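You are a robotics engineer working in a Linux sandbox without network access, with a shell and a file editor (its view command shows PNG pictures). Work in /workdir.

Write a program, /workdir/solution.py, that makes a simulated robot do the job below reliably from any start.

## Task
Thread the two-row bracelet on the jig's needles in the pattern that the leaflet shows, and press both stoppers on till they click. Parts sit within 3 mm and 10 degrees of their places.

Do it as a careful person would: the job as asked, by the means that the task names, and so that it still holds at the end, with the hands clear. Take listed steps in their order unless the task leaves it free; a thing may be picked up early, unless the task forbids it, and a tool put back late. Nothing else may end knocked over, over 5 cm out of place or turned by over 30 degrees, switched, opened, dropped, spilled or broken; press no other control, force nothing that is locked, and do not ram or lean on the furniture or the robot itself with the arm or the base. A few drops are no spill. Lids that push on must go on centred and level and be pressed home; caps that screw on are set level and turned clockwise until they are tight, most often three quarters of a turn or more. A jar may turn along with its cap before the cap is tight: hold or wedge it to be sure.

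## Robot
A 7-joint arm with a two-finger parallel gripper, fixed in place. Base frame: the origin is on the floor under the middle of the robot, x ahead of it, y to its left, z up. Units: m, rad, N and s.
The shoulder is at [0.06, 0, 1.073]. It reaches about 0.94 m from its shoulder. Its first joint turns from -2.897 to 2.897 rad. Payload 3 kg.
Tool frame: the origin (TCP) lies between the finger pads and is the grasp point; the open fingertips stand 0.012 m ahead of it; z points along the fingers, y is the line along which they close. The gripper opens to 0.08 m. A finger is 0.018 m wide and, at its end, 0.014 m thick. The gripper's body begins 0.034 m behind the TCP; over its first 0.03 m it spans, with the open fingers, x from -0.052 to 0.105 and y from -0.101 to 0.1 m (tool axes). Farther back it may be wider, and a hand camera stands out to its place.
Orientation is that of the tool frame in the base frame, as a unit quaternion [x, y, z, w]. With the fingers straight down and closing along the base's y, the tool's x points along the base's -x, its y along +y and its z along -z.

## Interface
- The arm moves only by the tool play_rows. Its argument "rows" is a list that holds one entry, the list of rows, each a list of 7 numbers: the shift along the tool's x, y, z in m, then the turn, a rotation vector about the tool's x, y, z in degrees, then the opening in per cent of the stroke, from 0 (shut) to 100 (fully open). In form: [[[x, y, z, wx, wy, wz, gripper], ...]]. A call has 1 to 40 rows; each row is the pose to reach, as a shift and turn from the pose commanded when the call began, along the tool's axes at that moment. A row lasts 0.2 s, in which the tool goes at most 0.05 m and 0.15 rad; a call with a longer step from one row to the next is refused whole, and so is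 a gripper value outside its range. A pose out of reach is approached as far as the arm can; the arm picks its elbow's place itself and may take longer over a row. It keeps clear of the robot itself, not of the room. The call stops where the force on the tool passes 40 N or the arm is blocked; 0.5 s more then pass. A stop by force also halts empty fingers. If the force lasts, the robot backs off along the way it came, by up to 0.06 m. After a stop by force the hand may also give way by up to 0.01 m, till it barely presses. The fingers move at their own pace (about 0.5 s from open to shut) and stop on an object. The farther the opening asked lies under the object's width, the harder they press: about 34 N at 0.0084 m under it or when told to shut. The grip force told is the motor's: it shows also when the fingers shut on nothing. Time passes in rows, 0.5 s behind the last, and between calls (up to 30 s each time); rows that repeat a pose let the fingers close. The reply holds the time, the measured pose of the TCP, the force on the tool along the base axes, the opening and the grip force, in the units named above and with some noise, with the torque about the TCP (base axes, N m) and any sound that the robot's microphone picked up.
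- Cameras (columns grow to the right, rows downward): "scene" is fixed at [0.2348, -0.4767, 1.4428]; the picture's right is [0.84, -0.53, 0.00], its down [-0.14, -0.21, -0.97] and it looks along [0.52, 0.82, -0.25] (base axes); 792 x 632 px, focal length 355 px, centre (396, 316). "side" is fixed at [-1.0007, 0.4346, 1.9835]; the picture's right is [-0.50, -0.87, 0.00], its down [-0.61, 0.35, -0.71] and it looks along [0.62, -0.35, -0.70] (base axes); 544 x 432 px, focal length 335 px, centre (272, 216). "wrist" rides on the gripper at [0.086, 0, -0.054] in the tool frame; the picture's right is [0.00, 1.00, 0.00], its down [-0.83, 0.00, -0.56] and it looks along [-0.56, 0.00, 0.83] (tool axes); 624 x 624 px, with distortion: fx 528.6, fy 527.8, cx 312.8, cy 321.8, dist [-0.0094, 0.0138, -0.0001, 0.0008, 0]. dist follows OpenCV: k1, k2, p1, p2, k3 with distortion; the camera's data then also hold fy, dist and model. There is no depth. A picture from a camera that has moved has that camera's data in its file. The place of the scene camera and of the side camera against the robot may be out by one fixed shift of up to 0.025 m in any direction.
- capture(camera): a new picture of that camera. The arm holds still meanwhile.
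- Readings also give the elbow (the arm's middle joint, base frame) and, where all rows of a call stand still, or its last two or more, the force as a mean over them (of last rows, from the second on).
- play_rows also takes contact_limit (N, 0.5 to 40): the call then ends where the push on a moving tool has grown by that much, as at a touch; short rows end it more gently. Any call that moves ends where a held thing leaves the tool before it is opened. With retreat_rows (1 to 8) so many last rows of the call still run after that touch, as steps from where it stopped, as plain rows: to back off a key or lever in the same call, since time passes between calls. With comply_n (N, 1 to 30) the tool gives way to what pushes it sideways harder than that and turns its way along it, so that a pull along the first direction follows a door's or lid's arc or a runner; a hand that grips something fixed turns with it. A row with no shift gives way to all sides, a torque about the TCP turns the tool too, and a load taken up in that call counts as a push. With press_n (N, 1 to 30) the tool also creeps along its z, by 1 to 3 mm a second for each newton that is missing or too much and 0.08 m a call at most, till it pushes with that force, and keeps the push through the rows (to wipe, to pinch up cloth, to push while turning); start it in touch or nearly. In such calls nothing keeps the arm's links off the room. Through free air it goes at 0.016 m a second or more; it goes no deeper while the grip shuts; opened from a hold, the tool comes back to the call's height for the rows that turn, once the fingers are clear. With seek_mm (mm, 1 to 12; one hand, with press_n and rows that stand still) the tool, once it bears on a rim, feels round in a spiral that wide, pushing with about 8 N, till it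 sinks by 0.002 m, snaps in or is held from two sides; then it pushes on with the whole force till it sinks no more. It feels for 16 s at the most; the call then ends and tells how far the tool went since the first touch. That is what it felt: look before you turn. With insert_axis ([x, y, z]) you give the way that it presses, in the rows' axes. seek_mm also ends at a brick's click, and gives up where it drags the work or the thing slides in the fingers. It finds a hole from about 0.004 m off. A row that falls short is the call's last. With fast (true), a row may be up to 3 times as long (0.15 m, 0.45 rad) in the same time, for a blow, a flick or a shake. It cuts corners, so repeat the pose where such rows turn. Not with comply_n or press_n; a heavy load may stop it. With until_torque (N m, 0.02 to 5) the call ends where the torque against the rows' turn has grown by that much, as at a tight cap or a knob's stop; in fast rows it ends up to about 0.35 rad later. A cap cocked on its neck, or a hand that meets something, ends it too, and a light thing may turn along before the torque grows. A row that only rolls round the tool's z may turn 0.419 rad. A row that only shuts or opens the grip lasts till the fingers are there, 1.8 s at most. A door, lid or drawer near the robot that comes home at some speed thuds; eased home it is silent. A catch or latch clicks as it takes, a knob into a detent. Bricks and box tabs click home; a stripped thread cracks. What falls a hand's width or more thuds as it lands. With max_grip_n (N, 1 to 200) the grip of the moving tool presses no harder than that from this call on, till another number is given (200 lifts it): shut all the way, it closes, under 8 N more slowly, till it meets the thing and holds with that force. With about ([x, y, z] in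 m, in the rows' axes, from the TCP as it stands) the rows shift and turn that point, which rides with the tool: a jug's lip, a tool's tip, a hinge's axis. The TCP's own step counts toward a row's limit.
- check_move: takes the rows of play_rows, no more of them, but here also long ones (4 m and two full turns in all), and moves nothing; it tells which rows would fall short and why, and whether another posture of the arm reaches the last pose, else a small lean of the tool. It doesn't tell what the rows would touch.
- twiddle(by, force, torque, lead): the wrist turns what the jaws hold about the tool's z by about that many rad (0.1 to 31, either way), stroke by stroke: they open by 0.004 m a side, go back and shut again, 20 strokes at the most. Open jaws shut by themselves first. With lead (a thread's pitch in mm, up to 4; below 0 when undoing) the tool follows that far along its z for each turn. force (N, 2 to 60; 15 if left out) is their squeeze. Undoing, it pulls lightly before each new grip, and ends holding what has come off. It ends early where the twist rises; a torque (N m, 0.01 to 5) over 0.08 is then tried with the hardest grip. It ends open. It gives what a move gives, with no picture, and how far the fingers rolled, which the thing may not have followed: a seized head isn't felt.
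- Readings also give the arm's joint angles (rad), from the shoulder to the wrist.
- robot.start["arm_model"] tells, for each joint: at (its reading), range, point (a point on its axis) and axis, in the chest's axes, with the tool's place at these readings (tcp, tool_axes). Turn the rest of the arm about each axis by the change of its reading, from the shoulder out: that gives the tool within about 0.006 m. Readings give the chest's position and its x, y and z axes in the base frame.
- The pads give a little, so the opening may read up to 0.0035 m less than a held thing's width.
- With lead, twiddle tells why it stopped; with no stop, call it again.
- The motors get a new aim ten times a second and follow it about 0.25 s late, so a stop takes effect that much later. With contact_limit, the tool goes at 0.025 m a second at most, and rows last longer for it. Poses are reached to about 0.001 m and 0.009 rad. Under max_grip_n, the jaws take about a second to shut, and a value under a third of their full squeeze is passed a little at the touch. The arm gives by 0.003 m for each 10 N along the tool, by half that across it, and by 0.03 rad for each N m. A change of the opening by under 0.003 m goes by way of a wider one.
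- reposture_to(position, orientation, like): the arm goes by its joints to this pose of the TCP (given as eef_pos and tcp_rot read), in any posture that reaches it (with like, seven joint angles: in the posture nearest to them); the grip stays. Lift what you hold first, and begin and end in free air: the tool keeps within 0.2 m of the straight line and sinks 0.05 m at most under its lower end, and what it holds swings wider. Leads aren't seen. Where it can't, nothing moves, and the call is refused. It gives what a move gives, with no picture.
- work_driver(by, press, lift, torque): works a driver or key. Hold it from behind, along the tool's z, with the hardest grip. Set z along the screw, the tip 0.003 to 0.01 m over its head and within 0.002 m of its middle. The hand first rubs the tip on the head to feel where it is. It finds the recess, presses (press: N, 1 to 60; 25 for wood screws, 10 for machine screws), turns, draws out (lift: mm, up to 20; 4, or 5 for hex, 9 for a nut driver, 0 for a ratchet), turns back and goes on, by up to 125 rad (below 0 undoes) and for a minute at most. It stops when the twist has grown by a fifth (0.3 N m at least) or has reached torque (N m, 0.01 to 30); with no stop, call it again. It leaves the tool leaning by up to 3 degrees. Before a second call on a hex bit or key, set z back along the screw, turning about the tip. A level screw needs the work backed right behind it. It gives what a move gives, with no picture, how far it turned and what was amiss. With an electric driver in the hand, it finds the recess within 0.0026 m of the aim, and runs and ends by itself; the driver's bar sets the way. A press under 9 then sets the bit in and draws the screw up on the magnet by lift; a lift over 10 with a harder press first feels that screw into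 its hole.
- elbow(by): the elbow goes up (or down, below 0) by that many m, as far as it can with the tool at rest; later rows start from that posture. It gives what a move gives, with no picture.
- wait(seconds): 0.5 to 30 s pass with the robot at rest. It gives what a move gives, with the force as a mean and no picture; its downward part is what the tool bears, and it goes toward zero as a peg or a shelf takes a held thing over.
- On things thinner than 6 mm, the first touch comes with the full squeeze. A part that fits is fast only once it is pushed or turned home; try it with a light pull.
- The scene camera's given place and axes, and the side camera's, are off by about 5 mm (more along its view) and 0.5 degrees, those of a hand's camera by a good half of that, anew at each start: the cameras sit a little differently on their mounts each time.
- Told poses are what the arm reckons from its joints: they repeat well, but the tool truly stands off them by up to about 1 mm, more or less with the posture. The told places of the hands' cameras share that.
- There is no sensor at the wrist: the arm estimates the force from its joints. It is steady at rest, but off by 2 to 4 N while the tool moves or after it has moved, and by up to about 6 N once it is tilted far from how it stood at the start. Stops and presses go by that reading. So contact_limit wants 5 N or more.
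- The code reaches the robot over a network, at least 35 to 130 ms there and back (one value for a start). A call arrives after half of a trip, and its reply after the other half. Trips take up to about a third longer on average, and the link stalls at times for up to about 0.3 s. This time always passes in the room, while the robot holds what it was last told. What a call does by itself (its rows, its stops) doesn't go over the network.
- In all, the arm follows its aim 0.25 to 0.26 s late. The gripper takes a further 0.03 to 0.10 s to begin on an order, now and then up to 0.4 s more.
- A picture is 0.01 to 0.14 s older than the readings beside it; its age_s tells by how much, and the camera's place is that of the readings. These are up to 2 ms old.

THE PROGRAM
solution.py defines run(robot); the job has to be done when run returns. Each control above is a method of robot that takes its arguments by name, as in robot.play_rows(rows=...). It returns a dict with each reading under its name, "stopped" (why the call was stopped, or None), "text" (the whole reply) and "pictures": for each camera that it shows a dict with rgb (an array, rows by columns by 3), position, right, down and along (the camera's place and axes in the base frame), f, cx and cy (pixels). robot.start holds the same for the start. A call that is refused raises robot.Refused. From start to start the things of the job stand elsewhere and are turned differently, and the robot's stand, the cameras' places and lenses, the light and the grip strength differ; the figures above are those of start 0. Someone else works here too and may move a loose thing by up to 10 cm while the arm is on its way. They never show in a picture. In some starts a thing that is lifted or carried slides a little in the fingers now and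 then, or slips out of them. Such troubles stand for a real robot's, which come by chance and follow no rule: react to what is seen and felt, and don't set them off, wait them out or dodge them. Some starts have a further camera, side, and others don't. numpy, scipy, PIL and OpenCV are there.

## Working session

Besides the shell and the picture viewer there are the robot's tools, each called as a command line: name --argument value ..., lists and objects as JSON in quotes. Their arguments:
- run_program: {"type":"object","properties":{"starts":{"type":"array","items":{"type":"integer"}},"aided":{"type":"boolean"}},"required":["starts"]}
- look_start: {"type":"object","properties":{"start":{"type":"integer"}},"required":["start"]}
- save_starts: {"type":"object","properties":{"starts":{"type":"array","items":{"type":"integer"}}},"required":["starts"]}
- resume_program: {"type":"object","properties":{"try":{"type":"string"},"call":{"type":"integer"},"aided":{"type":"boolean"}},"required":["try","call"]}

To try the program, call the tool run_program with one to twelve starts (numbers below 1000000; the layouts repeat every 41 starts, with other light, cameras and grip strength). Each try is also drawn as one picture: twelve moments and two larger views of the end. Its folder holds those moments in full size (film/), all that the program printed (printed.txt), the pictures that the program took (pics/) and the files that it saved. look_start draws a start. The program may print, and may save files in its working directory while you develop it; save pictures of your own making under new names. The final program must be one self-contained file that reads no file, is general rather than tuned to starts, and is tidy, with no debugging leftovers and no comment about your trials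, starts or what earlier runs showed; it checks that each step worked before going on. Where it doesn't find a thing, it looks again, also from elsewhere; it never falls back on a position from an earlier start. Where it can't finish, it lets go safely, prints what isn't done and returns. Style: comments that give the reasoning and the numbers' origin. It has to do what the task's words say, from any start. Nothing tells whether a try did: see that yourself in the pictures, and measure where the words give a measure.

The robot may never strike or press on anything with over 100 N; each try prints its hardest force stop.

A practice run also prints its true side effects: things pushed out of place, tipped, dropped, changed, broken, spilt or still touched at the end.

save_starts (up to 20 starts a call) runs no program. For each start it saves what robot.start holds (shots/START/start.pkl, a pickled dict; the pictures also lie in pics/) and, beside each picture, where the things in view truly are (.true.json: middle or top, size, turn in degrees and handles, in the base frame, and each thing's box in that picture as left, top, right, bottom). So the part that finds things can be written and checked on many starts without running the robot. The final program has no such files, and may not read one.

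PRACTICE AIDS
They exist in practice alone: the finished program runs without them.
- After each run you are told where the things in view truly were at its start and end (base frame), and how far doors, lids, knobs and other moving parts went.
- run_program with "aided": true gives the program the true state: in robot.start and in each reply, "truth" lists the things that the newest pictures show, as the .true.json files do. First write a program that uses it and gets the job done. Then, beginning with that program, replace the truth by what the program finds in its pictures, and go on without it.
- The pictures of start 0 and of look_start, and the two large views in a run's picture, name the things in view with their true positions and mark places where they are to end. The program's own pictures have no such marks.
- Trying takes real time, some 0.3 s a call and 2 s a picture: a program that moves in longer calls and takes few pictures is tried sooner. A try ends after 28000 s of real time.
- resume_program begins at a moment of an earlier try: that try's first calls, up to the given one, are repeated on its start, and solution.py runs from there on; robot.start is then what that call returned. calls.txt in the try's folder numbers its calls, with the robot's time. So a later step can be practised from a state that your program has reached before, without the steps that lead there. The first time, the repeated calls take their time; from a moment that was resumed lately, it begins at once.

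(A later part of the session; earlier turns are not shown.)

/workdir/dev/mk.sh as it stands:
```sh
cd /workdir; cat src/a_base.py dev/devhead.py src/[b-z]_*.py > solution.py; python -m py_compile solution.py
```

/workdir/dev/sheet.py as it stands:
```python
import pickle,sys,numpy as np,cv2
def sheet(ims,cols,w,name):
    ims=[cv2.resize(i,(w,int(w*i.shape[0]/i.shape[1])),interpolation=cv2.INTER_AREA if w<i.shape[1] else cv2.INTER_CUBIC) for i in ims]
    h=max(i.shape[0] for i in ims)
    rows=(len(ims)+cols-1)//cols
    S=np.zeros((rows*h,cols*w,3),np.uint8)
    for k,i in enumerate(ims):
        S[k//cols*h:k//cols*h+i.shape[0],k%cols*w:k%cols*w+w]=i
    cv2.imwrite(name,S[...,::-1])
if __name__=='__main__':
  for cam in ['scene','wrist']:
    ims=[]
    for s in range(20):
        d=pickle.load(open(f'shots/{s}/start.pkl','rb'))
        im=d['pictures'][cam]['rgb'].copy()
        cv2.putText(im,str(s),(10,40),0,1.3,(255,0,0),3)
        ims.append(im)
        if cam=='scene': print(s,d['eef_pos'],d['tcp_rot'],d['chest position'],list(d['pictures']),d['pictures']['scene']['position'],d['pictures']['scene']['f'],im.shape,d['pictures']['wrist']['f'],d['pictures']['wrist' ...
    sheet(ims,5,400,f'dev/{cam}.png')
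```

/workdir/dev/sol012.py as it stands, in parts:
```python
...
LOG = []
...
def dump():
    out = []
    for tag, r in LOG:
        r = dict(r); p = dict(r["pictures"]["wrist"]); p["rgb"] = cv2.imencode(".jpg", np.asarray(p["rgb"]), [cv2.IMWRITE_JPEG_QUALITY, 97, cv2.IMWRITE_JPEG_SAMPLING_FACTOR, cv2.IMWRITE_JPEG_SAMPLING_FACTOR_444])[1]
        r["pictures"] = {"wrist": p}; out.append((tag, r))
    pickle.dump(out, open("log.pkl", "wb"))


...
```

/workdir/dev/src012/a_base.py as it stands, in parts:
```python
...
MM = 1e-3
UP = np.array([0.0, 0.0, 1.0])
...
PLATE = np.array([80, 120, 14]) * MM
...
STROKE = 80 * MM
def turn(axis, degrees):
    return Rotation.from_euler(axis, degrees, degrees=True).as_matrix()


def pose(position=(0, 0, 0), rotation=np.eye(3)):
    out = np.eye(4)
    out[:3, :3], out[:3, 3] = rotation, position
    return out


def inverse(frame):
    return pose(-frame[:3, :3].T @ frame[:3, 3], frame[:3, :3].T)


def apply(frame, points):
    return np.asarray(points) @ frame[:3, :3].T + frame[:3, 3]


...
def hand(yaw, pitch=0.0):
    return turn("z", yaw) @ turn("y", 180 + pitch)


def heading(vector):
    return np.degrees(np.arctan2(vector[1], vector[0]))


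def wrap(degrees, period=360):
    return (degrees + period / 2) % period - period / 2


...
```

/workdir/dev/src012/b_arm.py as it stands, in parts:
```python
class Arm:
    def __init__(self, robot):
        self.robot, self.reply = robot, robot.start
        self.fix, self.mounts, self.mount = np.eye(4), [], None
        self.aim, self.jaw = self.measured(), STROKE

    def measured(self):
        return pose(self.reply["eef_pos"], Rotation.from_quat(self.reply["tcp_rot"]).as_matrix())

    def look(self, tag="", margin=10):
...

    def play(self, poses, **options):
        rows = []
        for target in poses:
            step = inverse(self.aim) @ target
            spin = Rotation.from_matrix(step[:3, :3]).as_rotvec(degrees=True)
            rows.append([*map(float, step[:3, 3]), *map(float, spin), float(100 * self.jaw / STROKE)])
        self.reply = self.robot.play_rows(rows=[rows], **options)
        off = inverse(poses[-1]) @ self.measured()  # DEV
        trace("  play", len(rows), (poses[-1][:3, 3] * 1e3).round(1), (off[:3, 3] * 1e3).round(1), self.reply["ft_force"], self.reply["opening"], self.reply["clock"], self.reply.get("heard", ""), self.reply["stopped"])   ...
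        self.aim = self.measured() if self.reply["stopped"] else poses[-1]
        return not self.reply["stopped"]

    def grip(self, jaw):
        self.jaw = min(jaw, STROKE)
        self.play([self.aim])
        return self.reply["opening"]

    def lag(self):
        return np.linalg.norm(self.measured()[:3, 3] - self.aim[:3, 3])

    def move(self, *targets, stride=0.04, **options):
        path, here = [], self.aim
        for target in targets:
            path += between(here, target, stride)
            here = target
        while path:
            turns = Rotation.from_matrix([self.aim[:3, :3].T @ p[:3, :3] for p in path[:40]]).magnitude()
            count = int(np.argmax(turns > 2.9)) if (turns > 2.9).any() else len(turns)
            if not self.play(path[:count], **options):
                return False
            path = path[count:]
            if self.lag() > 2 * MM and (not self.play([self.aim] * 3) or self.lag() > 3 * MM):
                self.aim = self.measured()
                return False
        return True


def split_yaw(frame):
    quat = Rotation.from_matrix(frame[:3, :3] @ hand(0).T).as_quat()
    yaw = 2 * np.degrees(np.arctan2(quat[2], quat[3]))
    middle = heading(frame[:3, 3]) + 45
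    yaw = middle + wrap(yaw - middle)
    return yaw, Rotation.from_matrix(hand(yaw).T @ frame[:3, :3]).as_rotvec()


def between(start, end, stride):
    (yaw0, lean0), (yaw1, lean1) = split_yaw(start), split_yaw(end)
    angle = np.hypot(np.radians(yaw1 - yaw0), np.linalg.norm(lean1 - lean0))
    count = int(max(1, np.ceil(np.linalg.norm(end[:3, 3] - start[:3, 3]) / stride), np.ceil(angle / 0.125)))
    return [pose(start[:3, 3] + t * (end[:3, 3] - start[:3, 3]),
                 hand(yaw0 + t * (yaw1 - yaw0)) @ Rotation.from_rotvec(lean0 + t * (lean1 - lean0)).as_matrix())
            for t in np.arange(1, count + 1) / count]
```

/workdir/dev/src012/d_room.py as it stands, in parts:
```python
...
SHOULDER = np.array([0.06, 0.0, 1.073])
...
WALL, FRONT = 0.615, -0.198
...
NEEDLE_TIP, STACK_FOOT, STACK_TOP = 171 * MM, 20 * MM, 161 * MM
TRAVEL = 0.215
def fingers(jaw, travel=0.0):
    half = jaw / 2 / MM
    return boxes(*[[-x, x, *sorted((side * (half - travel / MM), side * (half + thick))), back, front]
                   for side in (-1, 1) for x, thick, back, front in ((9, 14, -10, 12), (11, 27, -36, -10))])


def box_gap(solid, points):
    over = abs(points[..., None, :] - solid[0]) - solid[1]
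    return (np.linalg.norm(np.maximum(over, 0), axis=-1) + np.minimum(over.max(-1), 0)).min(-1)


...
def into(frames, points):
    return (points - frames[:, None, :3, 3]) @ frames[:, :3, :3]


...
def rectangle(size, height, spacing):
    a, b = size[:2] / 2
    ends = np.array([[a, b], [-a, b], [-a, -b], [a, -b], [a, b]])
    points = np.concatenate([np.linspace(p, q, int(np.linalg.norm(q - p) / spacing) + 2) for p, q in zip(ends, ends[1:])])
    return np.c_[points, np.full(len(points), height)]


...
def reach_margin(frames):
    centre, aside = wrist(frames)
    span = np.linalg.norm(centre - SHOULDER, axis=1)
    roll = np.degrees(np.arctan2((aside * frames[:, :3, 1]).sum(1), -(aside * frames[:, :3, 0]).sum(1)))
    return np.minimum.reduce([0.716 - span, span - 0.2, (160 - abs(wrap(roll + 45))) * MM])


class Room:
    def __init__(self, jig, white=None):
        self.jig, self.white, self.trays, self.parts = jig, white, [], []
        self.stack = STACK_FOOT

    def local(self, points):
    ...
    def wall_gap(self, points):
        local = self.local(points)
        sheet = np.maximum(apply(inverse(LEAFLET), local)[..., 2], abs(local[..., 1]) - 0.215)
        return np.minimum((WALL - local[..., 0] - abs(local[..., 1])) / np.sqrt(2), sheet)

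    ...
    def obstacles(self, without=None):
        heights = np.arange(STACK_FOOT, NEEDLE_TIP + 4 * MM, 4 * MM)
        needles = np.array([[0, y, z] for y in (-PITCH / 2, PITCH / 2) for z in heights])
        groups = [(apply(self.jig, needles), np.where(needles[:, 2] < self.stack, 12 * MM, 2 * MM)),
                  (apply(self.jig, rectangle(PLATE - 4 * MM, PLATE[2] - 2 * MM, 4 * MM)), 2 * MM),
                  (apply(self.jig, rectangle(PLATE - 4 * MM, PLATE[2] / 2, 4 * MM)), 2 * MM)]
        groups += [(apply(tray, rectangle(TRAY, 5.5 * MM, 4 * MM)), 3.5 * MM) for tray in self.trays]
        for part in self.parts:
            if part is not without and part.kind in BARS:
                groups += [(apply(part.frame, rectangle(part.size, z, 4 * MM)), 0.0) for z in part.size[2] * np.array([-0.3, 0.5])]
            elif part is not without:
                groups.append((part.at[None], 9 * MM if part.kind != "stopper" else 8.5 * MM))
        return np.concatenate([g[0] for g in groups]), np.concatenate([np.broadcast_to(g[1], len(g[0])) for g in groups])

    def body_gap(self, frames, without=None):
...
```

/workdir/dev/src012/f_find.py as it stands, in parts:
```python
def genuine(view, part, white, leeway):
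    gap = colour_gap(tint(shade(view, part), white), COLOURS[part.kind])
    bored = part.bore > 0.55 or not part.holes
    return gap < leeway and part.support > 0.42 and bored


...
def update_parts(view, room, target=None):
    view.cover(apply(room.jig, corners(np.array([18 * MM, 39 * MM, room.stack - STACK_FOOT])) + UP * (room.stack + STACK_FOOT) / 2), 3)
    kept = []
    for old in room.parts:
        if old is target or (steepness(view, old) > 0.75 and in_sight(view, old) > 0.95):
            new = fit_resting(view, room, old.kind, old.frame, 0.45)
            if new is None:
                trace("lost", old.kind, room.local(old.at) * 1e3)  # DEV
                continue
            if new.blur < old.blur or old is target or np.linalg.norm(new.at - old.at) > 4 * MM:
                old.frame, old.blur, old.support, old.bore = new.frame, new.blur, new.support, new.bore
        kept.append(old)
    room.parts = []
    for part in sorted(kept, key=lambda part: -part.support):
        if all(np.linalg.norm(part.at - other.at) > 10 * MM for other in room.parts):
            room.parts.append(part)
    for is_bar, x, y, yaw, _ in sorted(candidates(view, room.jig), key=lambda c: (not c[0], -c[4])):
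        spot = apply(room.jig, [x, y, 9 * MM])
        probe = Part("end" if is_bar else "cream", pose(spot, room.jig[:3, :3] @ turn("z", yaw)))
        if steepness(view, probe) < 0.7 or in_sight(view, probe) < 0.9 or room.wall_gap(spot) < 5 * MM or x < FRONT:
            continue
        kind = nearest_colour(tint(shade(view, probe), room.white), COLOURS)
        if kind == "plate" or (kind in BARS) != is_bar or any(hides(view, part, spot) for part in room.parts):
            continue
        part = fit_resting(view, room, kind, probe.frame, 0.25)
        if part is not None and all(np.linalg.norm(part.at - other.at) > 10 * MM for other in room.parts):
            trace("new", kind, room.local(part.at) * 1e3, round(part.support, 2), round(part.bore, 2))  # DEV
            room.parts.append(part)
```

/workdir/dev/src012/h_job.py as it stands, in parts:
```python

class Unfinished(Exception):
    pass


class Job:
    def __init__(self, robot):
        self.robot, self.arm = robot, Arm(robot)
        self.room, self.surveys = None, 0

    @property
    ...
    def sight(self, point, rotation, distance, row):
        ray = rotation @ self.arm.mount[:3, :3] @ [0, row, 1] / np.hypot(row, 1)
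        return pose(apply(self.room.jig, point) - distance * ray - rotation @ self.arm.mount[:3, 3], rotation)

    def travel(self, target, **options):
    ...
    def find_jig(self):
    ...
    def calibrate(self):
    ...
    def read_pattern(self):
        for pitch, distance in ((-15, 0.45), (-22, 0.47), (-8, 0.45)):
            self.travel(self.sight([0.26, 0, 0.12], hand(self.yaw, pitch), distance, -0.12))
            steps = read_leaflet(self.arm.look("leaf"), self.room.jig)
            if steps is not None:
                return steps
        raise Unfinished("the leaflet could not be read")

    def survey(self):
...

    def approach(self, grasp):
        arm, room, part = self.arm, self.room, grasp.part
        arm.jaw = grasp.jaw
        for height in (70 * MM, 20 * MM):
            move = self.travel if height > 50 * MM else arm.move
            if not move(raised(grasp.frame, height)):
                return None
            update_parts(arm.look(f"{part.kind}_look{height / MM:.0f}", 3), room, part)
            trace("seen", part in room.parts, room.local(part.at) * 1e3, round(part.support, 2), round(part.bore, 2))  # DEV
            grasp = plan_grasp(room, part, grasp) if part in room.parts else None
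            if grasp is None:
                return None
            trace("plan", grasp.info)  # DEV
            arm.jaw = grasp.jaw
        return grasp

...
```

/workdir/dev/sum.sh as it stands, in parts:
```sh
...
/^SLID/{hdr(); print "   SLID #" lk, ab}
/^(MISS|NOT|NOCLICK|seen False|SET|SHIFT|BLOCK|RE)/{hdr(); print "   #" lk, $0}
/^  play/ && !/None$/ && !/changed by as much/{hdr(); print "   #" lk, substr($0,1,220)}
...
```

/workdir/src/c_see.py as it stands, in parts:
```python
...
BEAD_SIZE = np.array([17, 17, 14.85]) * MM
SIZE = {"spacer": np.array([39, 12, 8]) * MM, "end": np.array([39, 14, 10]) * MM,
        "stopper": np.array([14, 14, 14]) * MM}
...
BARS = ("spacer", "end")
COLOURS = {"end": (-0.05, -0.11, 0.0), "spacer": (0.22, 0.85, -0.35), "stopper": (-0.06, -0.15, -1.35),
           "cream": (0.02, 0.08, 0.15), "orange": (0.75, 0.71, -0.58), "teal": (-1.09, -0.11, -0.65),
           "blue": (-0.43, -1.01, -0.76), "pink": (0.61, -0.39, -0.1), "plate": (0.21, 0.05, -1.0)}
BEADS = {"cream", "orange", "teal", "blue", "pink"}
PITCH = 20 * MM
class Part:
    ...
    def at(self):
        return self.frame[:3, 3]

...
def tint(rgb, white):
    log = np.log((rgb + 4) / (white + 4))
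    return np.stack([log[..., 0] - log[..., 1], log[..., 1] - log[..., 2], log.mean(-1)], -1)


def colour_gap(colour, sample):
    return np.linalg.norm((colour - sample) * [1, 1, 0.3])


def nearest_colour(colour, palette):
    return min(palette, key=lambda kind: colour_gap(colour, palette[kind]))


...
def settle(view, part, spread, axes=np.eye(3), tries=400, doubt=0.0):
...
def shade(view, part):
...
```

```bash
cd /workdir && python - <<'E'
def sub(f,a,b,n=1):
    s=open(f).read(); assert s.count(a)>=1,(f,a); open(f,'w').write(s.replace(a,b) if n==0 else s.replace(a,b,n))
f='src/b_arm.py'
s=open(f).read()
a=s.index('    def play(self'); b=s.index('def split_yaw')
s=s[:a]+'''    def play(self, poses, **options):
        rows = []
        for target in poses:
            step = inverse(self.aim) @ target
            spin = Rotation.from_matrix(step[:3, :3]).as_rotvec(degrees=True)
            rows.append([*map(float, step[:3, 3]), *map(float, spin), float(100 * self.jaw / STROKE)])
        self.reply = self.robot.play_rows(rows=[rows], **options)
        self.clicks += "snap" in str(self.reply.get("heard"))
        off = inverse(poses[-1]) @ self.measured()  # DEV
        trace("  play", len(rows), (poses[-1][:3, 3] * 1e3).round(1), (off[:3, 3] * 1e3).round(1), self.reply["ft_force"], self.reply["opening"], self.reply["clock"], self.reply.get("heard", ""), self.reply.get("out of reach, approached as far as the arm can", ""), self.reply["stopped"])  # DEV
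        done = not self.reply["stopped"] and "out of reach" not in self.reply["text"]
        self.aim = poses[-1] if done else self.measured()
        return done

    def grip(self, jaw):
        self.jaw = min(jaw, STROKE)
        self.play([self.aim])
        return self.reply["opening"]

    def lag(self):
        return np.linalg.norm(self.measured()[:3, 3] - self.aim[:3, 3])

    def raise_elbow(self):
        self.reply = self.robot.elbow(by=0.2)
        trace("ELBOW", self.reply["joint angles"])  # DEV
        self.aim = self.measured()

    def move(self, *targets, stride=0.04, **options):
        path, retries = [], 2
        for target in targets:
            path += between(path[-1] if path else self.aim, target, stride)
        while path:
            turns = Rotation.from_matrix([self.aim[:3, :3].T @ p[:3, :3] for p in path[:40]]).magnitude()
            count = int(np.argmax(turns > 2.9)) if (turns > 2.9).any() else len(turns)
            if self.play(path[:count], **options):
                path = path[count:]
                if self.lag() > 2 * MM and not options and not self.play([self.aim] * 3):
                    return False
            elif self.reply["stopped"] or not retries:
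                return False
            else:
                retries -= 1
                self.raise_elbow()
                nearest = np.argmin([np.linalg.norm((p - self.aim) * [0.1, 0.1, 0.1, 1]) for p in path[:count]])
                path = between(self.aim, path[nearest], stride) + path[nearest + 1:]
        return True

    def untwist(self):
        azimuth = heading(self.aim[:3, 3] - SHOULDER)
        self.raise_elbow()
        try:
            self.reply = self.robot.reposture_to(
                position=self.aim[:3, 3].tolist(), orientation=Rotation.from_matrix(self.aim[:3, :3]).as_quat().tolist(),
                like=[float(np.radians(azimuth)), 0.1, 0.0, 1.9, 0.0, 1.5, 0.0])
        except self.robot.Refused:
            trace("REFUSED reposture")  # DEV
            return
        trace("REPOSTURE", self.reply["joint angles"])  # DEV
        self.aim = self.measured()


'''+s[b:]
s=s.replace("self.aim, self.jaw = self.measured(), STROKE","self.aim, self.jaw, self.clicks = self.measured(), STROKE, 0")
open(f,'w').write(s)
sub('src/d_room.py','span - 0.2,','span - 0.21,')
sub('src/d_room.py','''        self.stack = STACK_FOOT
''','''        self.stack, self.toppled = STACK_FOOT, set()
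''')
sub('src/d_room.py','''rectangle(part.size, z, 4 * MM)), 0.0) for z in part.size[2] * np.array([-0.3, 0.5])]''','''rectangle(part.size, z, 4 * MM)), 0.0) for z in part.size[2] * np.array([-0.5, 0, 0.5])]''')
E
cat > src/g_plan.py <<'E'


THREAD_DEPTH = 25 * MM
TIP_HALF, TIP_AHEAD = 9 * MM, 12 * MM
PITCH_RANGE = (-25, 42)
AWKWARD = 7


class Plan:
    def __init__(self, part, frame, cost, jaw=0.0, width=0.0, shift=None):
        self.part, self.frame, self.cost, self.jaw, self.width, self.shift = part, frame, cost, jaw, width, shift


def shifted(frame, shift):
    return pose(frame[:3, 3] + shift, frame[:3, :3])


def raised(frame, height):
    return shifted(frame, height * UP)


def shortfall(value, wanted):
    return np.maximum(0, 1 - value / wanted) ** 2


def reach_from_above(frames):
    return np.minimum.reduce([reach_margin(np.array([raised(f, h) for f in frames])) for h in (0, 0.1, TRAVEL)])


def hole_axis(kind, rotation):
    axis = rotation[:, 2]
    return -axis if axis[2] > 0 and kind != "stopper" else axis


def righting_pitch(kind, rotation):
    axis = hole_axis(kind, rotation)
    return np.clip(np.degrees(np.arctan2(axis[0], -axis[2])), *PITCH_RANGE)


def closing_ways(part):
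    along, axis = heading(part.frame[:3, 0]), heading(part.frame[:3, 2])
    if abs(part.frame[2, 2]) < 0.5:
        ways = [(axis + half, part.size[0], 0) for half in (0, 180)]
    elif part.kind in BARS:
        ways = [(along + half + skew, part.size[1], skew) for half in (0, 180) for skew in range(-30, 31, 10)]
        ways += [(along + quarter + skew, part.size[0], skew) for quarter in (90, 270) for skew in (0, -6, 6)]
    else:
        ways = [(yaw, part.size[0], 0) for yaw in range(0, 360, 5)]
    if part.upright:
        return [(*way, pitch) for way in ways for pitch in (0, -8, 8, -16, 16, -24, 24, 28, 32, 40)]
    return [(*way, pitch) for way in ways for pitch in PITCH_RANGE
            if abs(righting_pitch(part.kind, hand(way[0], pitch).T @ part.frame[:3, :3]) - pitch) > 60]


def plan_grasp(room, part, like=None):
    floor = room.floor(part.at)
    points, radii = room.obstacles(part)
    near = np.linalg.norm(points - part.at, axis=1) < 0.075
    points, radii = np.r_[points[near], [part.at + UP]], np.r_[radii[near], 0]
    usual = heading(room.jig[:3, 0]) + 90
    ways = closing_ways(part)
    if like is not None:
        ways = [way for way in ways if Rotation.from_matrix(like.frame[:3, :3].T @ hand(way[0], way[3])).magnitude() < 0.15]
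    if not ways:
        return None
    frames = np.array([pose(part.at - 6 * MM * hand(yaw, pitch)[:, 2], hand(yaw, pitch)) for yaw, _, _, pitch in ways])
    body, reach = room.body_gap(frames, part), reach_from_above(frames)
    costs = np.array([(abs(pitch) / 12 + abs(skew) / 12 + 1.5 * (width > 30 * MM)) * part.upright + abs(wrap(yaw - usual)) / 200
                      for yaw, width, skew, pitch in ways])
    costs += 8 * shortfall(body, (25 if part.upright else 12) * MM) + 4 * shortfall(reach, 25 * MM)
    clear = (4.5 if part.kind == "stopper" and part.upright else 1.8) * MM
    best = None
    for index in np.argsort(costs):
        if best is not None and costs[index] > best.cost:
            break
        if body[index] < 6 * MM or reach[index] < 2 * MM:
            continue
        (yaw, width, skew, pitch), rotation = ways[index], frames[index, :3, :3]
        down = -rotation[2]
        across = part.kind in BARS and width < 30 * MM
        sides = TIP_HALF if across else part.size[1] / 2
        span = width / np.cos(np.radians(skew)) + 2 * sides * abs(np.tan(np.radians(skew)))
        aside, lift = (a.ravel() * MM for a in np.meshgrid(np.arange(-6, 6.1, 1.5) * (1.5 if across else 1), (0, 2, 4)))
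        drop = part.at[2] - floor - clear - lift
        ahead = (TIP_HALF * abs(down[0]) + TIP_AHEAD * down[2] - drop - aside * down[0]) / down[2]
        tools = np.array([pose(part.at - rotation @ [x, 0, z], rotation) for x, z in zip(aside, ahead)])
        overlap = TIP_AHEAD - ahead + part.height / 2
        hold = 6 * shortfall(overlap / part.height, 0.8) + (aside / (9 * MM if across else 4 * MM)) ** 2 * 0.6 + lift / (2 * MM)
        hold[overlap < max(3.5 * MM, 0.6 * part.height * (part.kind in BEADS or not part.upright))] = np.inf
        local = into(tools, points)
        for slack, price in ((6 * MM, 0), (4 * MM, 0.5), (2.5 * MM, 1.5)):
            jaw = span + 2 * slack
            gap = (box_gap(fingers(jaw, slack), local) - radii).min(1)
            total = np.where(gap > 0.5 * MM, costs[index] + hold + price + 5 * shortfall(gap, 5 * MM), np.inf)
            if total.min() < (np.inf if best is None else best.cost):
                best = Plan(part, tools[total.argmin()], total.min(), jaw, width)
                best.info = dict(yaw=round(wrap(yaw - usual)), pitch=pitch, skew=skew, w=round(width * 1e3), aside=round(aside[total.argmin()] * 1e3, 1), lift=round(lift[total.argmin()] * 1e3), slack=slack * 1e3, gap=round(gap[total.argmin()] * 1e3, 1), body=round(body[index] * 1e3), reach=round(reach[index] * 1e3), cost=round(total.min(), 1))  # DEV
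                best.info = " ".join(f"{k}={v}" for k, v in best.info.items())  # DEV
    return best


def drag_goals(room, part):
    points, radii = room.obstacles(part)
    start, shape = part.frame, (np.zeros((1, 3)), part.size[None] / 2)
    goals = []
    for angle in range(0, 360, 30):
        way = room.jig[:3, :3] @ turn("z", angle)[:, 0]
        for length in (30 * MM, 55 * MM, 90 * MM):
            path = np.array([shifted(start, way * step) for step in np.arange(0, length + 5 * MM, 5 * MM)])
            if part.kind in BARS:
                gaps = (box_gap(shape, into(path, points)) - radii).min(1)
            else:
                gaps = (np.linalg.norm(into(path, points), axis=-1) - radii).min(1) - part.size[0] / 2
            end = path[-1, :3, 3]
            if gaps.min() < min(gaps[0] - MM, 3 * MM) or room.local(end)[0] < FRONT + 0.03 or room.wall_gap(end) < 0.03:
                break
            part.frame = path[-1]
            grasp = plan_grasp(room, part)
            part.frame = start
            goals.append(((grasp.cost if grasp else 20) + length / 0.04 + 3 * shortfall(gaps[1:].min(), 8 * MM), way * length))
    return sorted(goals, key=lambda goal: goal[0])


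def plan_drag(room, part):
    points, radii = room.obstacles(part)
    top = part.at + UP * part.height / 2
    leans = np.array([(yaw, pitch, roll) for yaw in range(0, 360, 15) for pitch in (0, -12, 12, -24, 24, 36) for roll in (0, -12, 12, -24, 24)])
    rotations = [hand(yaw, pitch) @ turn("x", roll) for yaw, pitch, roll in leans]
    frames = np.array([pose(top + r @ (np.sign(r[2].round(3)) * [TIP_HALF, 11 * MM, TIP_AHEAD]), r) for r in rotations])
    for price, shift in drag_goals(room, part)[:8]:
        costs = abs(leans[:, 1]) / 24 + abs(leans[:, 2]) / 12
        for share in (0, 0.5, 1):
            moved = np.array([shifted(frame, share * shift) for frame in frames])
            near = np.linalg.norm(points - top - share * shift, axis=1) < 0.06
            tips = (box_gap(fingers(0), into(moved, points[near])) - radii[near]).min(1, initial=1)
            body, reach = room.body_gap(moved, part), reach_from_above(moved)
            costs += 3 * shortfall(body, 20 * MM) + shortfall(reach, 25 * MM) + 2 * shortfall(tips, 4 * MM)
            costs[(body < 5 * MM) | (reach < 2 * MM) | (tips < 0)] = np.inf
        if np.isfinite(costs.min()):
            trace("drag plan", part.kind, leans[costs.argmin()], round(costs.min(), 1), round(price, 1), shift @ room.jig[:3, :3] * 1e3)  # DEV
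            return Plan(part, frames[costs.argmin()], price + costs.min(), shift=shift)
    return None


def plan_rest(room, held):
    points, radii = room.obstacles()
    spots = apply(room.jig, [[x, y, 0] for x in np.arange(-0.12, 0.11, 0.02) for y in np.arange(-0.36, 0.37, 0.02)])
    space = (np.linalg.norm(spots[:, None, :2] - points[:, :2], axis=-1) - radii).min(1)
    space[(abs(room.local(spots)[:, :2]) < PLATE[:2] / 2).all(1)] = 0
    pitch = righting_pitch(held.kind, held.frame[:3, :3])
    rotations = np.array([hand(yaw, pitch) for yaw in range(0, 360, 15)])
    lowest = (apply(held.frame, held.hull) @ rotations[0].T)[:, 2].min()
    best = None
    for index in np.argsort(-space)[:40]:
        spot = np.r_[spots[index, :2], room.floor(spots[index]) - lowest]
        frames = np.array([pose(spot - (r @ held.at) * [1, 1, 0], r) for r in rotations])
        costs = (8 * shortfall(room.body_gap(frames), 15 * MM) + 8 * shortfall(reach_from_above(frames), 40 * MM)
                 + 8 * shortfall(space[index], 70 * MM) + abs(wrap(np.arange(0, 360, 15) - heading(room.jig[:3, 0]) - 60)) / 200)
        if best is None or costs.min() < best.cost:
            best = Plan(held, frames[costs.argmin()], costs.min())
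    return best


def threading_pose(room, held, y):
    axis = hole_axis(held.kind, held.frame[:3, :3])
    along = held.frame[:3, 0] if held.kind in BARS else np.cross([0, 1, 0], axis) / np.hypot(axis[0], axis[2])
    in_hand = np.c_[along, np.cross(axis, along), axis]
    centre = apply(room.jig, [0, y, NEEDLE_TIP + held.size[2] / 2])
    rotations = [room.jig[:3, :3] @ turn("z", quarter) @ in_hand.T for quarter in (90, -90)]
    frames = [pose(centre - rotation @ held.at, rotation) for rotation in rotations]
    deep = np.array([raised(frame, -min(THREAD_DEPTH, NEEDLE_TIP - room.stack)) for frame in frames])
    turning = abs(wrap(np.array([split_yaw(frame)[0] for frame in frames]) - heading(room.jig[:3, 0]) - 60))
    costs = turning / 100 + 8 * shortfall(room.body_gap(deep), 10 * MM) + 4 * shortfall(reach_margin(deep), 25 * MM)
    return frames[costs.argmin()]
E
cat > dev/t.py <<'E'
exec(open('dev/load.py').read())
def trace(*a): print('     ',*a)
rooms=pickle.load(open('dev/rooms.pkl','rb'))
for s,(jig,white,trays,parts) in rooms.items():
    room=Room(jig,white); room.trays=trays; room.parts=[Part(k,f) for k,f in parts]; room.stack=0.1
    if s==7:
        p=[p for p in room.parts if p.kind=='end' and room.local(p.at)[0]>0.1][0]; p.frame=pose([0.371,-0.75,0.745],turn('z',-2))
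    for p in room.parts:
        if p.kind in('blue','pink'): continue
        g=plan_grasp(room,p)
        if g is None or g.cost>5.5:
            print(s,p.kind,room.local(p.at)*1e3,g and g.info); t0=time.time()
            d=plan_drag(room,p); print('      ',d and round(d.cost,1),round(time.time()-t0,1),'s')
E
python dev/t.py
```

```text
0 end [  76.1  -184.38    9.  ] yaw=80 pitch=0 skew=0 w=14 aside=0.0 lift=4 slack=6.0 gap=0.8 body=26 reach=29 cost=7.3
      drag plan end [0 0 0] 0.0 1.4 [-25.98 -15.     0.  ]
       1.4 2.6 s
0 cream [158.17 314.8    7.5 ] None
      drag plan cream [240  36   0] 2.3 3.9 [-27.5  -47.63   0.  ]
       6.2 4.1 s
2 spacer [  60.17 -262.25    8.  ] yaw=78 pitch=16 skew=6 w=39 aside=0.0 lift=0 slack=4.0 gap=0.6 body=26 reach=22 cost=9.3
      drag plan spacer [45  0  0] 0.0 2.4 [-30.   0.   0.]
       2.4 6.3 s
5 cream [10.62 72.62  7.5 ] yaw=-1 pitch=40 skew=0 w=17 aside=-3.0 lift=0 slack=6.0 gap=1.7 body=11 reach=110 cost=8.6
      drag plan cream [135  24   0] 1.4 2.5 [15.   25.98  0.  ]
       3.8 5.3 s
5 teal [103.62 403.1    7.5 ] yaw=129 pitch=40 skew=0 w=17 aside=-3.0 lift=0 slack=6.0 gap=12.3 body=8 reach=9 cost=9.6
      drag plan teal [225  36   0] 2.0 4.1 [ -0. -90.   0.]
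       6.1 3.2 s
9 orange [15.11 74.27  7.5 ] yaw=0 pitch=40 skew=0 w=17 aside=-3.0 lift=0 slack=6.0 gap=3.6 body=13 reach=153 cost=6.3
      drag plan orange [90 36  0] 1.5 2.2 [-47.63  27.5    0.  ]
       3.7 6.1 s
11 spacer [  20.23 -428.89    4.  ] yaw=-152 pitch=0 skew=-30 w=12 aside=9.0 lift=0 slack=4.0 gap=1.7 body=32 reach=81 cost=6.6
      drag plan spacer [300   0   0] 0.3 1.4 [ -0. -30.   0.]
       1.7 2.4 s
11 teal [-88.3  380.97  11.5 ] yaw=0 pitch=0 skew=0 w=17 aside=0.0 lift=4 slack=6.0 gap=0.8 body=35 reach=121 cost=5.9
      drag plan teal [0 0 0] 0.0 1.6 [ 15.   -25.98   0.  ]
       1.6 3.2 s
13 orange [-3.08 78.3   7.5 ] yaw=-165 pitch=-8 skew=0 w=17 aside=-3.0 lift=0 slack=6.0 gap=5.0 body=9 reach=10 cost=6.3
      drag plan orange [195  36   0] 1.5 2.7 [-30.   0.   0.]
       4.2 4.1 s
16 spacer [  80.57 -421.51    4.  ] yaw=12 pitch=28 skew=6 w=39 aside=-4.5 lift=0 slack=6.0 gap=5.6 body=15 reach=96 cost=7.2
      drag plan spacer [300 -12   0] 0.5 5.0 [-47.63 -27.5    0.  ]
       5.5 1.7 s
16 orange [-89.81 190.95  11.5 ] yaw=0 pitch=0 skew=0 w=17 aside=0.0 lift=4 slack=6.0 gap=0.8 body=32 reach=148 cost=5.9
      drag plan orange [0 0 0] 0.0 0.8 [25.98 15.    0.  ]
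       0.8 4.4 s
16 cream [109.8  419.44   7.5 ] yaw=-70 pitch=-24 skew=0 w=17 aside=1.5 lift=0 slack=6.0 gap=20.0 body=10 reach=17 cost=5.8
      drag plan cream [ 30 -24   0] 1.3 2.6 [-15.   -25.98   0.  ]
       3.9 2.7 s
19 spacer [  55.91 -367.54    8.  ] None
      drag plan spacer [300   0   0] 0.0 3.3 [-25.98  15.     0.  ]
       3.3 4.4 s
23 end [  98.58 -444.16    5.  ] yaw=-150 pitch=-16 skew=30 w=14 aside=4.5 lift=0 slack=6.0 gap=48.6 body=8 reach=71 cost=8.6
      drag plan end [315 -24   0] 1.3 3.0 [-90.   0.   0.]
       4.4 1.5 s
3 spacer [-56.03 -19.25   4.  ] None
      drag plan spacer [  0 -24   0] 2.4 1.7 [-47.63 -27.5    0.  ]
       4.1 3.3 s
7 end [ 221.01 -266.89    5.71] None
      drag plan end [240  12 -24] 5.6 2.5 [-90.   0.   0.]
       8.1 2.7 s
```

```bash
cd /workdir && python - <<'E'
f='src/h_job.py'
s=open(f).read()
a=s.index('    def approach(self')
s=s[:a]+'''    def rest(self):
        azimuth = heading(self.room.jig[:3, 3] - SHOULDER)
        return self.travel(pose(SHOULDER * [1, 1, 0] + turn("z", azimuth) @ [0.51, 0, self.room.jig[2, 3] + 0.34], hand(azimuth, 20)))

    def keep_posture(self):
        if abs(self.arm.reply["joint angles"][2]) > 0.9 and self.rest():
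            self.arm.untwist()

    def check(self, part, tag=""):
        update_parts(self.arm.look(f"{part.kind}_{tag}", 3), self.room, part)
        trace("seen", part in self.room.parts, self.room.local(part.at) * 1e3, round(part.support, 2), round(part.bore, 2), part.upright)  # DEV
        return part in self.room.parts

    def drag(self, plan):
        arm, part, planned = self.arm, plan.part, plan.part.at.copy()
        arm.jaw = 0
        if not (self.travel(raised(plan.frame, 70 * MM)) and self.check(part, "drag")) or np.linalg.norm(part.at - planned) > 6 * MM:
            return
        touch = shifted(plan.frame, part.at - planned)
        if not arm.move(raised(touch, 20 * MM)):
            return
        arm.move(raised(touch, -4 * MM), stride=3 * MM, contact_limit=6)
        if -3.5 * MM < arm.aim[2, 3] - touch[2, 3] < 6 * MM:
            pressed = raised(arm.aim, -1.5 * MM)
            arm.play([pressed])
            arm.move(shifted(pressed, plan.shift), stride=5 * MM, contact_limit=20)
            part.at[:] += 0.85 * (arm.aim[:3, 3] - pressed[:3, 3]) * [1, 1, 0]
            part.failures = 0
        arm.move(raised(arm.aim, 70 * MM))
        self.check(part, "dragged")

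    def approach(self, grasp):
        arm, part = self.arm, grasp.part
        for height, move in ((70 * MM, self.travel), (20 * MM, arm.move)):
            arm.jaw = grasp.jaw
            if not (move(raised(grasp.frame, height)) and self.check(part, f"look{height / MM:.0f}")):
                return None
            grasp = plan_grasp(self.room, part, grasp)
            if grasp is None:
                trace("REPLAN")  # DEV
                return None
            trace("plan", grasp.info)  # DEV
        return grasp

    def pick(self, grasp):
        arm, part = self.arm, grasp.part
        arm.jaw = grasp.jaw
        if not arm.move(raised(grasp.frame, 18 * MM)):
            return None
        if not arm.move(grasp.frame, stride=6 * MM, contact_limit=8):
            trace("BLOCK", round((arm.aim[2, 3] - grasp.frame[2, 3]) * 1e3, 1))  # DEV
            if arm.aim[2, 3] - grasp.frame[2, 3] > 2.5 * MM:
                return None
            arm.move(raised(arm.aim, 0.7 * MM))
        if not -3.5 * MM < arm.grip(0) - grasp.width < 1.5 * MM:
            trace("BLOCK width", arm.reply["opening"])  # DEV
            arm.grip(grasp.jaw)
            return None
        self.room.parts.remove(part)
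        view = arm.look(f"{part.kind}_shut", 0)
        axes = level_axes(view.tool)
        held = self.held = Part(part.kind, part.frame.copy())
        held.at[:] += axes[:, 1] * (np.median(self.middles or 0) - axes[:, 1] @ (held.at - view.tool[:3, 3]))
        if held.kind in BARS and grasp.width < 30 * MM:
            held.frame[:3, :3] = turn("z", wrap(heading(axes[:, 0]) - heading(held.frame[:3, 0]), 180)) @ held.frame[:3, :3]
        before = held.at.copy()  # DEV
        if held.kind == "stopper":
            settle(view, held, [0.5 * MM, 0, 2 * MM, 0, 0, 0], axes, doubt=DOUBT)
        else:
            settle(view, held, [1.2 * MM, 0.3 * MM, 0, 0, 0, 0.08 * (grasp.width > 30 * MM)], axes)
        held.frame = inverse(view.tool) @ held.frame
        if held.kind != "stopper":
            self.middles.append(held.at[1])
        LOG[-1][1]["held"] = held.frame.copy()  # DEV
        trace("shut", held.at * 1e3, "moved", (apply(view.tool, held.at) - before) @ axes * 1e3, round(held.support, 2), round(held.bore, 2))  # DEV
        return held

    def holding(self):
        if self.held is not None and self.arm.reply["opening"] < 4 * MM:
            trace("RELEASED by itself", self.held.kind)  # DEV
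            self.room.toppled.add(self.held.kind)
            self.held = None
        return self.held is not None

    def release(self):
        self.arm.grip(self.arm.reply["opening"] + 10 * MM)
        self.held = None

    def put_down(self):
        arm, held = self.arm, self.held
        plan = plan_rest(self.room, held)
        trace("SET DOWN", held.kind, self.room.local(plan.frame[:3, 3]) * 1e3, round(plan.cost, 1))  # DEV
        if not self.travel(raised(plan.frame, 15 * MM)) and self.holding():
            self.travel(raised(plan.frame, 15 * MM))
        if not self.holding():
            return
        arm.move(raised(arm.aim, plan.frame[2, 3] - arm.aim[2, 3] - 3 * MM), stride=4 * MM, contact_limit=6)
        arm.move(raised(arm.aim, 0.7 * MM))
        spot = apply(arm.aim, held.at)
        self.release()
        arm.move(raised(arm.aim, 40 * MM))
        self.room.toppled.add(held.kind)
        spot[2] = self.room.floor(spot) + held.size[2] / 2
        self.room.parts.append(Part(held.kind, pose(spot, turn("z", heading((arm.aim @ held.frame)[:3, 0]) * (held.kind in BARS)))))

    def fetch(self, kind):
        room, searches = self.room, 0
        for attempt in range(1, 15):
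            self.keep_posture()
            parts = [part for part in room.parts if part.kind == kind]
            grasps = list(filter(None, (plan_grasp(room, part) for part in parts)))
            for grasp in grasps:
                grasp.cost += 3 * grasp.part.failures
            if all(grasp.cost > AWKWARD for grasp in grasps):
                grasps += [drag for drag in (plan_drag(room, part) for part in parts) if drag and attempt % 4]
            if not grasps or attempt % 5 == 0:
                searches += 1
                if searches > 1:
                    room.toppled.add(kind)
                if searches > 5:
                    break
                trace("RESURVEY", kind)  # DEV
                self.survey()
                continue
            plan = min(grasps, key=lambda plan: plan.cost)
            plan.part.failures += 1
            if plan.shift is not None:
                trace("SHIFT", kind, room.local(plan.part.at) * 1e3, plan.shift @ room.jig[:3, :3] * 1e3)  # DEV
                self.drag(plan)
                continue
            trace("FETCH", kind, room.local(plan.part.at) * 1e3, plan.info)  # DEV
            plan = self.approach(plan)
            if plan and self.pick(plan):
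                if plan.part.upright:
                    return
                self.put_down()
        raise Unfinished(f"no {kind} could be picked up")

    def follow_slide(self):
        held = self.held
        view = self.arm.look(f"{held.kind}_above", 0)
        LOG[-1][1]["held"] = held.frame.copy()  # DEV
        spread = [0.5 * MM, 0, 2.5 * MM, 0, 0.04 * (held.kind in BARS), 0]
        now = inverse(view.tool) @ settle(view, Part(held.kind, view.tool @ held.frame), spread, level_axes(view.tool), doubt=DOUBT).frame
        swing = Rotation.from_matrix(now[:3, :3] @ held.frame[:3, :3].T).magnitude()
        trace("above", (now[:3, 3] - held.at) * 1e3, round(np.degrees(swing), 1))  # DEV
        if np.linalg.norm(now[:3, 3] - held.at) > 1.6 * MM or swing > 0.06:
            trace("SLID")  # DEV
            held.frame = now
        return view

    def enter(self, y):
        arm, room, held = self.arm, self.room, self.held
        depth = min(THREAD_DEPTH, NEEDLE_TIP - room.stack - 2.5 * MM)
        for shift in np.array([0, 0, 1.3, -1.3, 2.6, -2.6, 4, -4]) * MM:
            hover = raised(threading_pose(room, held, y), 8 * MM)
            nearby = np.linalg.norm(arm.aim[:3, 3] - hover[:3, 3]) < 0.02 and arm.aim[2, 3] > hover[2, 3] - 4 * MM
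            if not nearby and not self.travel(hover) and self.holding():
                continue
            if not self.holding():
                return None
            self.follow_slide()
            level = threading_pose(room, held, y)
            level = shifted(level, shift * level_axes(level)[:, 0])
            if not arm.move(raised(level, 3 * MM)):
                continue
            arm.move(raised(level, -depth), stride=4 * MM, contact_limit=8)
            if level[2, 3] - arm.aim[2, 3] > 4.5 * MM:
                return level
            trace("MISS", round(shift * 1e3, 1), round((level[2, 3] - arm.aim[2, 3]) * 1e3, 1))  # DEV
            arm.move(raised(level, 8 * MM))
        return None

    def press(self, start, reach):
        arm, clicks = self.arm, self.arm.clicks
        for depth in np.arange(MM, reach, MM):
            if not arm.play([raised(start, -depth)]) or arm.clicks > clicks or arm.reply["ft_force"][2] > 28:
                break
        arm.play([raised(arm.aim, max(0, arm.measured()[2, 3] - arm.aim[2, 3]))])

    def press_from_above(self, y):
        arm, room = self.arm, self.room
        top = apply(room.jig, [0, y, room.stack + SIZE["stopper"][2] + MM])
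        touch = pose(top + UP * TIP_AHEAD, hand(self.yaw + 90))
        arm.move(raised(arm.aim, 25 * MM))
        arm.jaw = 0
        if self.travel(raised(touch, 12 * MM)):
            arm.move(raised(touch, -2 * MM), stride=3 * MM, contact_limit=6)
            self.press(arm.aim, 11 * MM)

    def thread(self, y):
        arm, kind, clicks = self.arm, self.held.kind, self.arm.clicks
        if self.enter(y) is None:
            if self.holding():
                self.put_down()
            return False
        if kind == "stopper" and arm.clicks == clicks:
            self.press(arm.aim, 13 * MM)
            trace("CLICK" if arm.clicks > clicks else "NOCLICK")  # DEV
        self.release()
        if not self.in_place(kind, y):
            trace("NOT PLACED")  # DEV
            self.room.toppled.add(kind)
            return False
        for _ in range(2):
            if kind == "stopper" and arm.clicks == clicks:
                self.press_from_above(y)
                trace("RECLICK", arm.clicks - clicks)  # DEV
        if kind == "stopper" and arm.clicks == clicks:
            self.undone.append("a stopper is on its needle but did not click")
        return True

    def in_place(self, kind, y):
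        room = self.room
        self.arm.move(raised(self.arm.aim, max(0, room.jig[2, 3] + TRAVEL - self.arm.aim[2, 3])))
        self.arm.jaw = STROKE
        for yaw, pitch in ((0, -15), (30, 0), (-30, -5)):
            distance = 0.16 + 0.8 * (STACK_TOP - room.stack)
            self.travel(self.sight([0, 0, room.stack], hand(self.yaw + yaw, pitch), distance, -0.1))
            view = self.arm.look(f"{kind}_front")
            part = Part(kind, room.jig @ pose([0, y, room.stack + SIZE.get(kind, BEAD_SIZE)[2] / 2], turn("z", 90)))
            LOG[-1][1]["part"] = part.frame.copy()  # DEV
            height, part.holes = part.at[2], []
            settle(view, part, [0, 0.5 * MM, 1.2 * MM, 0, 0, 0], room.jig[:3, :3], doubt=DOUBT)
            colour = tint(shade(view, part), room.white)
            gap = colour_gap(colour, COLOURS[kind])
            trace("placed", kind, round((part.at[2] - height) * 1e3, 1), round(part.support, 2), round(gap, 2))  # DEV
            if part.support > 0.38 and (gap < 0.45 or nearest_colour(colour, COLOURS) == kind) and abs(part.at[2] - height) < 3.5 * MM:
                return True
        return False

    def build(self):
        self.find_jig()
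        self.calibrate()
        steps = self.read_pattern()
        self.survey()
        LOG[0][1].update(jig=self.room.jig, white=self.room.white, trays=self.room.trays)  # DEV
        for left, right in steps:
            for kind, y in [(left, 0.0)] if left in BARS else [(left, PITCH / 2), (right, -PITCH / 2)]:
                for _ in range(6):
                    self.fetch(kind)
                    if self.thread(y):
                        break
                else:
                    raise Unfinished(f"a {kind} would not go on")
            self.room.stack += SIZE.get(left, BEAD_SIZE)[2]

    def withdraw(self):
        if self.room is not None:
            if self.holding():
                self.put_down()
            self.rest()


def run(robot):
    job = Job(robot)
    try:
        try:
            job.build()
        except (Unfinished, robot.Refused) as reason:
            job.undone.append(str(reason))
        job.withdraw()
        print("Not done: " + "; ".join(job.undone) if job.undone else "The bracelet is threaded and both stoppers have clicked.")
    finally:  # DEV
        dump()  # DEV
'''
s=s.replace("        self.room, self.surveys = None, 0\n","        self.room, self.held, self.surveys = None, None, 0\n        self.middles, self.undone = [], []\n")
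s=s.replace("class Unfinished(Exception):\n    pass\n","DOUBT = 0.015\n\n\nclass Unfinished(Exception):\n    pass\n\n\ndef level_axes(tool):\n    return np.c_[np.cross(tool[:3, 1], UP), tool[:3, 1], UP]\n")
open(f,'w').write(s)

def sub(f,a,b,n=1):
    s=open(f).read(); assert s.count(a)>=1,(f,a); open(f,'w').write(s.replace(a,b) if n==0 else s.replace(a,b,n))
f='src/f_find.py'
sub(f,'''    gap = colour_gap(tint(shade(view, part), white), COLOURS[part.kind])
    bored = part.bore > 0.55 or not part.holes
    return gap < leeway and part.support > 0.42 and bored''','''    colour = tint(shade(view, part), white)
    alike = {kind: COLOURS[kind] for kind in (BARS if part.kind in BARS else BEADS if part.kind in BEADS else [part.kind])}
    matches = colour_gap(colour, COLOURS[part.kind]) < leeway and nearest_colour(colour, alike) == part.kind
    bored = part.bore > 0.55 or not part.holes
    return matches and part.support > 0.42 and bored''')
sub(f,'old.kind, old.frame, 0.45)','old.kind, old.frame, 0.7)')
E
sed -i 's/\^(MISS|NOT|NOCLICK|seen False|SET|SHIFT|BLOCK|RE)/^(MISS|NOT|NOCLICK|seen False|SET|SHIFT|BLOCK|RELE|RESU|RECL|REPL|REFU|ELBOWX)/' dev/sum.sh
sed -i 's#^/^  play/ \&\& !/None\$/#/^  play/ \&\& (!/None$/ || / row [0-9]+ \\(/)#' dev/sum.sh; cat dev/sum.sh; sh dev/mk.sh
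```

```text
cd /workdir
for d in "$@"; do echo "== $d  $(grep -c '^shut' $d/trace.txt) picks"; awk '
/^FETCH/{f=$0; shown=0}
function hdr(){ if(!shown){print substr(f,1,150); shown=1} }
/^above/{ab=$0}
/^  look/{lk=$2}
/^SLID/{hdr(); print "   SLID #" lk, ab}
/^(MISS|NOT|NOCLICK|seen False|SET|SHIFT|BLOCK|RELE|RESU|RECL|REPL|REFU|ELBOWX)/{hdr(); print "   #" lk, $0}
/^  play/ && (!/None$/ || / row [0-9]+ \(/) && !/changed by as much/{hdr(); print "   #" lk, substr($0,1,220)}
/^placed/ && ($4<0.5 || $5>0.38 || $3>2 || $3<-2){hdr(); print "   #" lk, $0}
' $d/trace.txt; done
```

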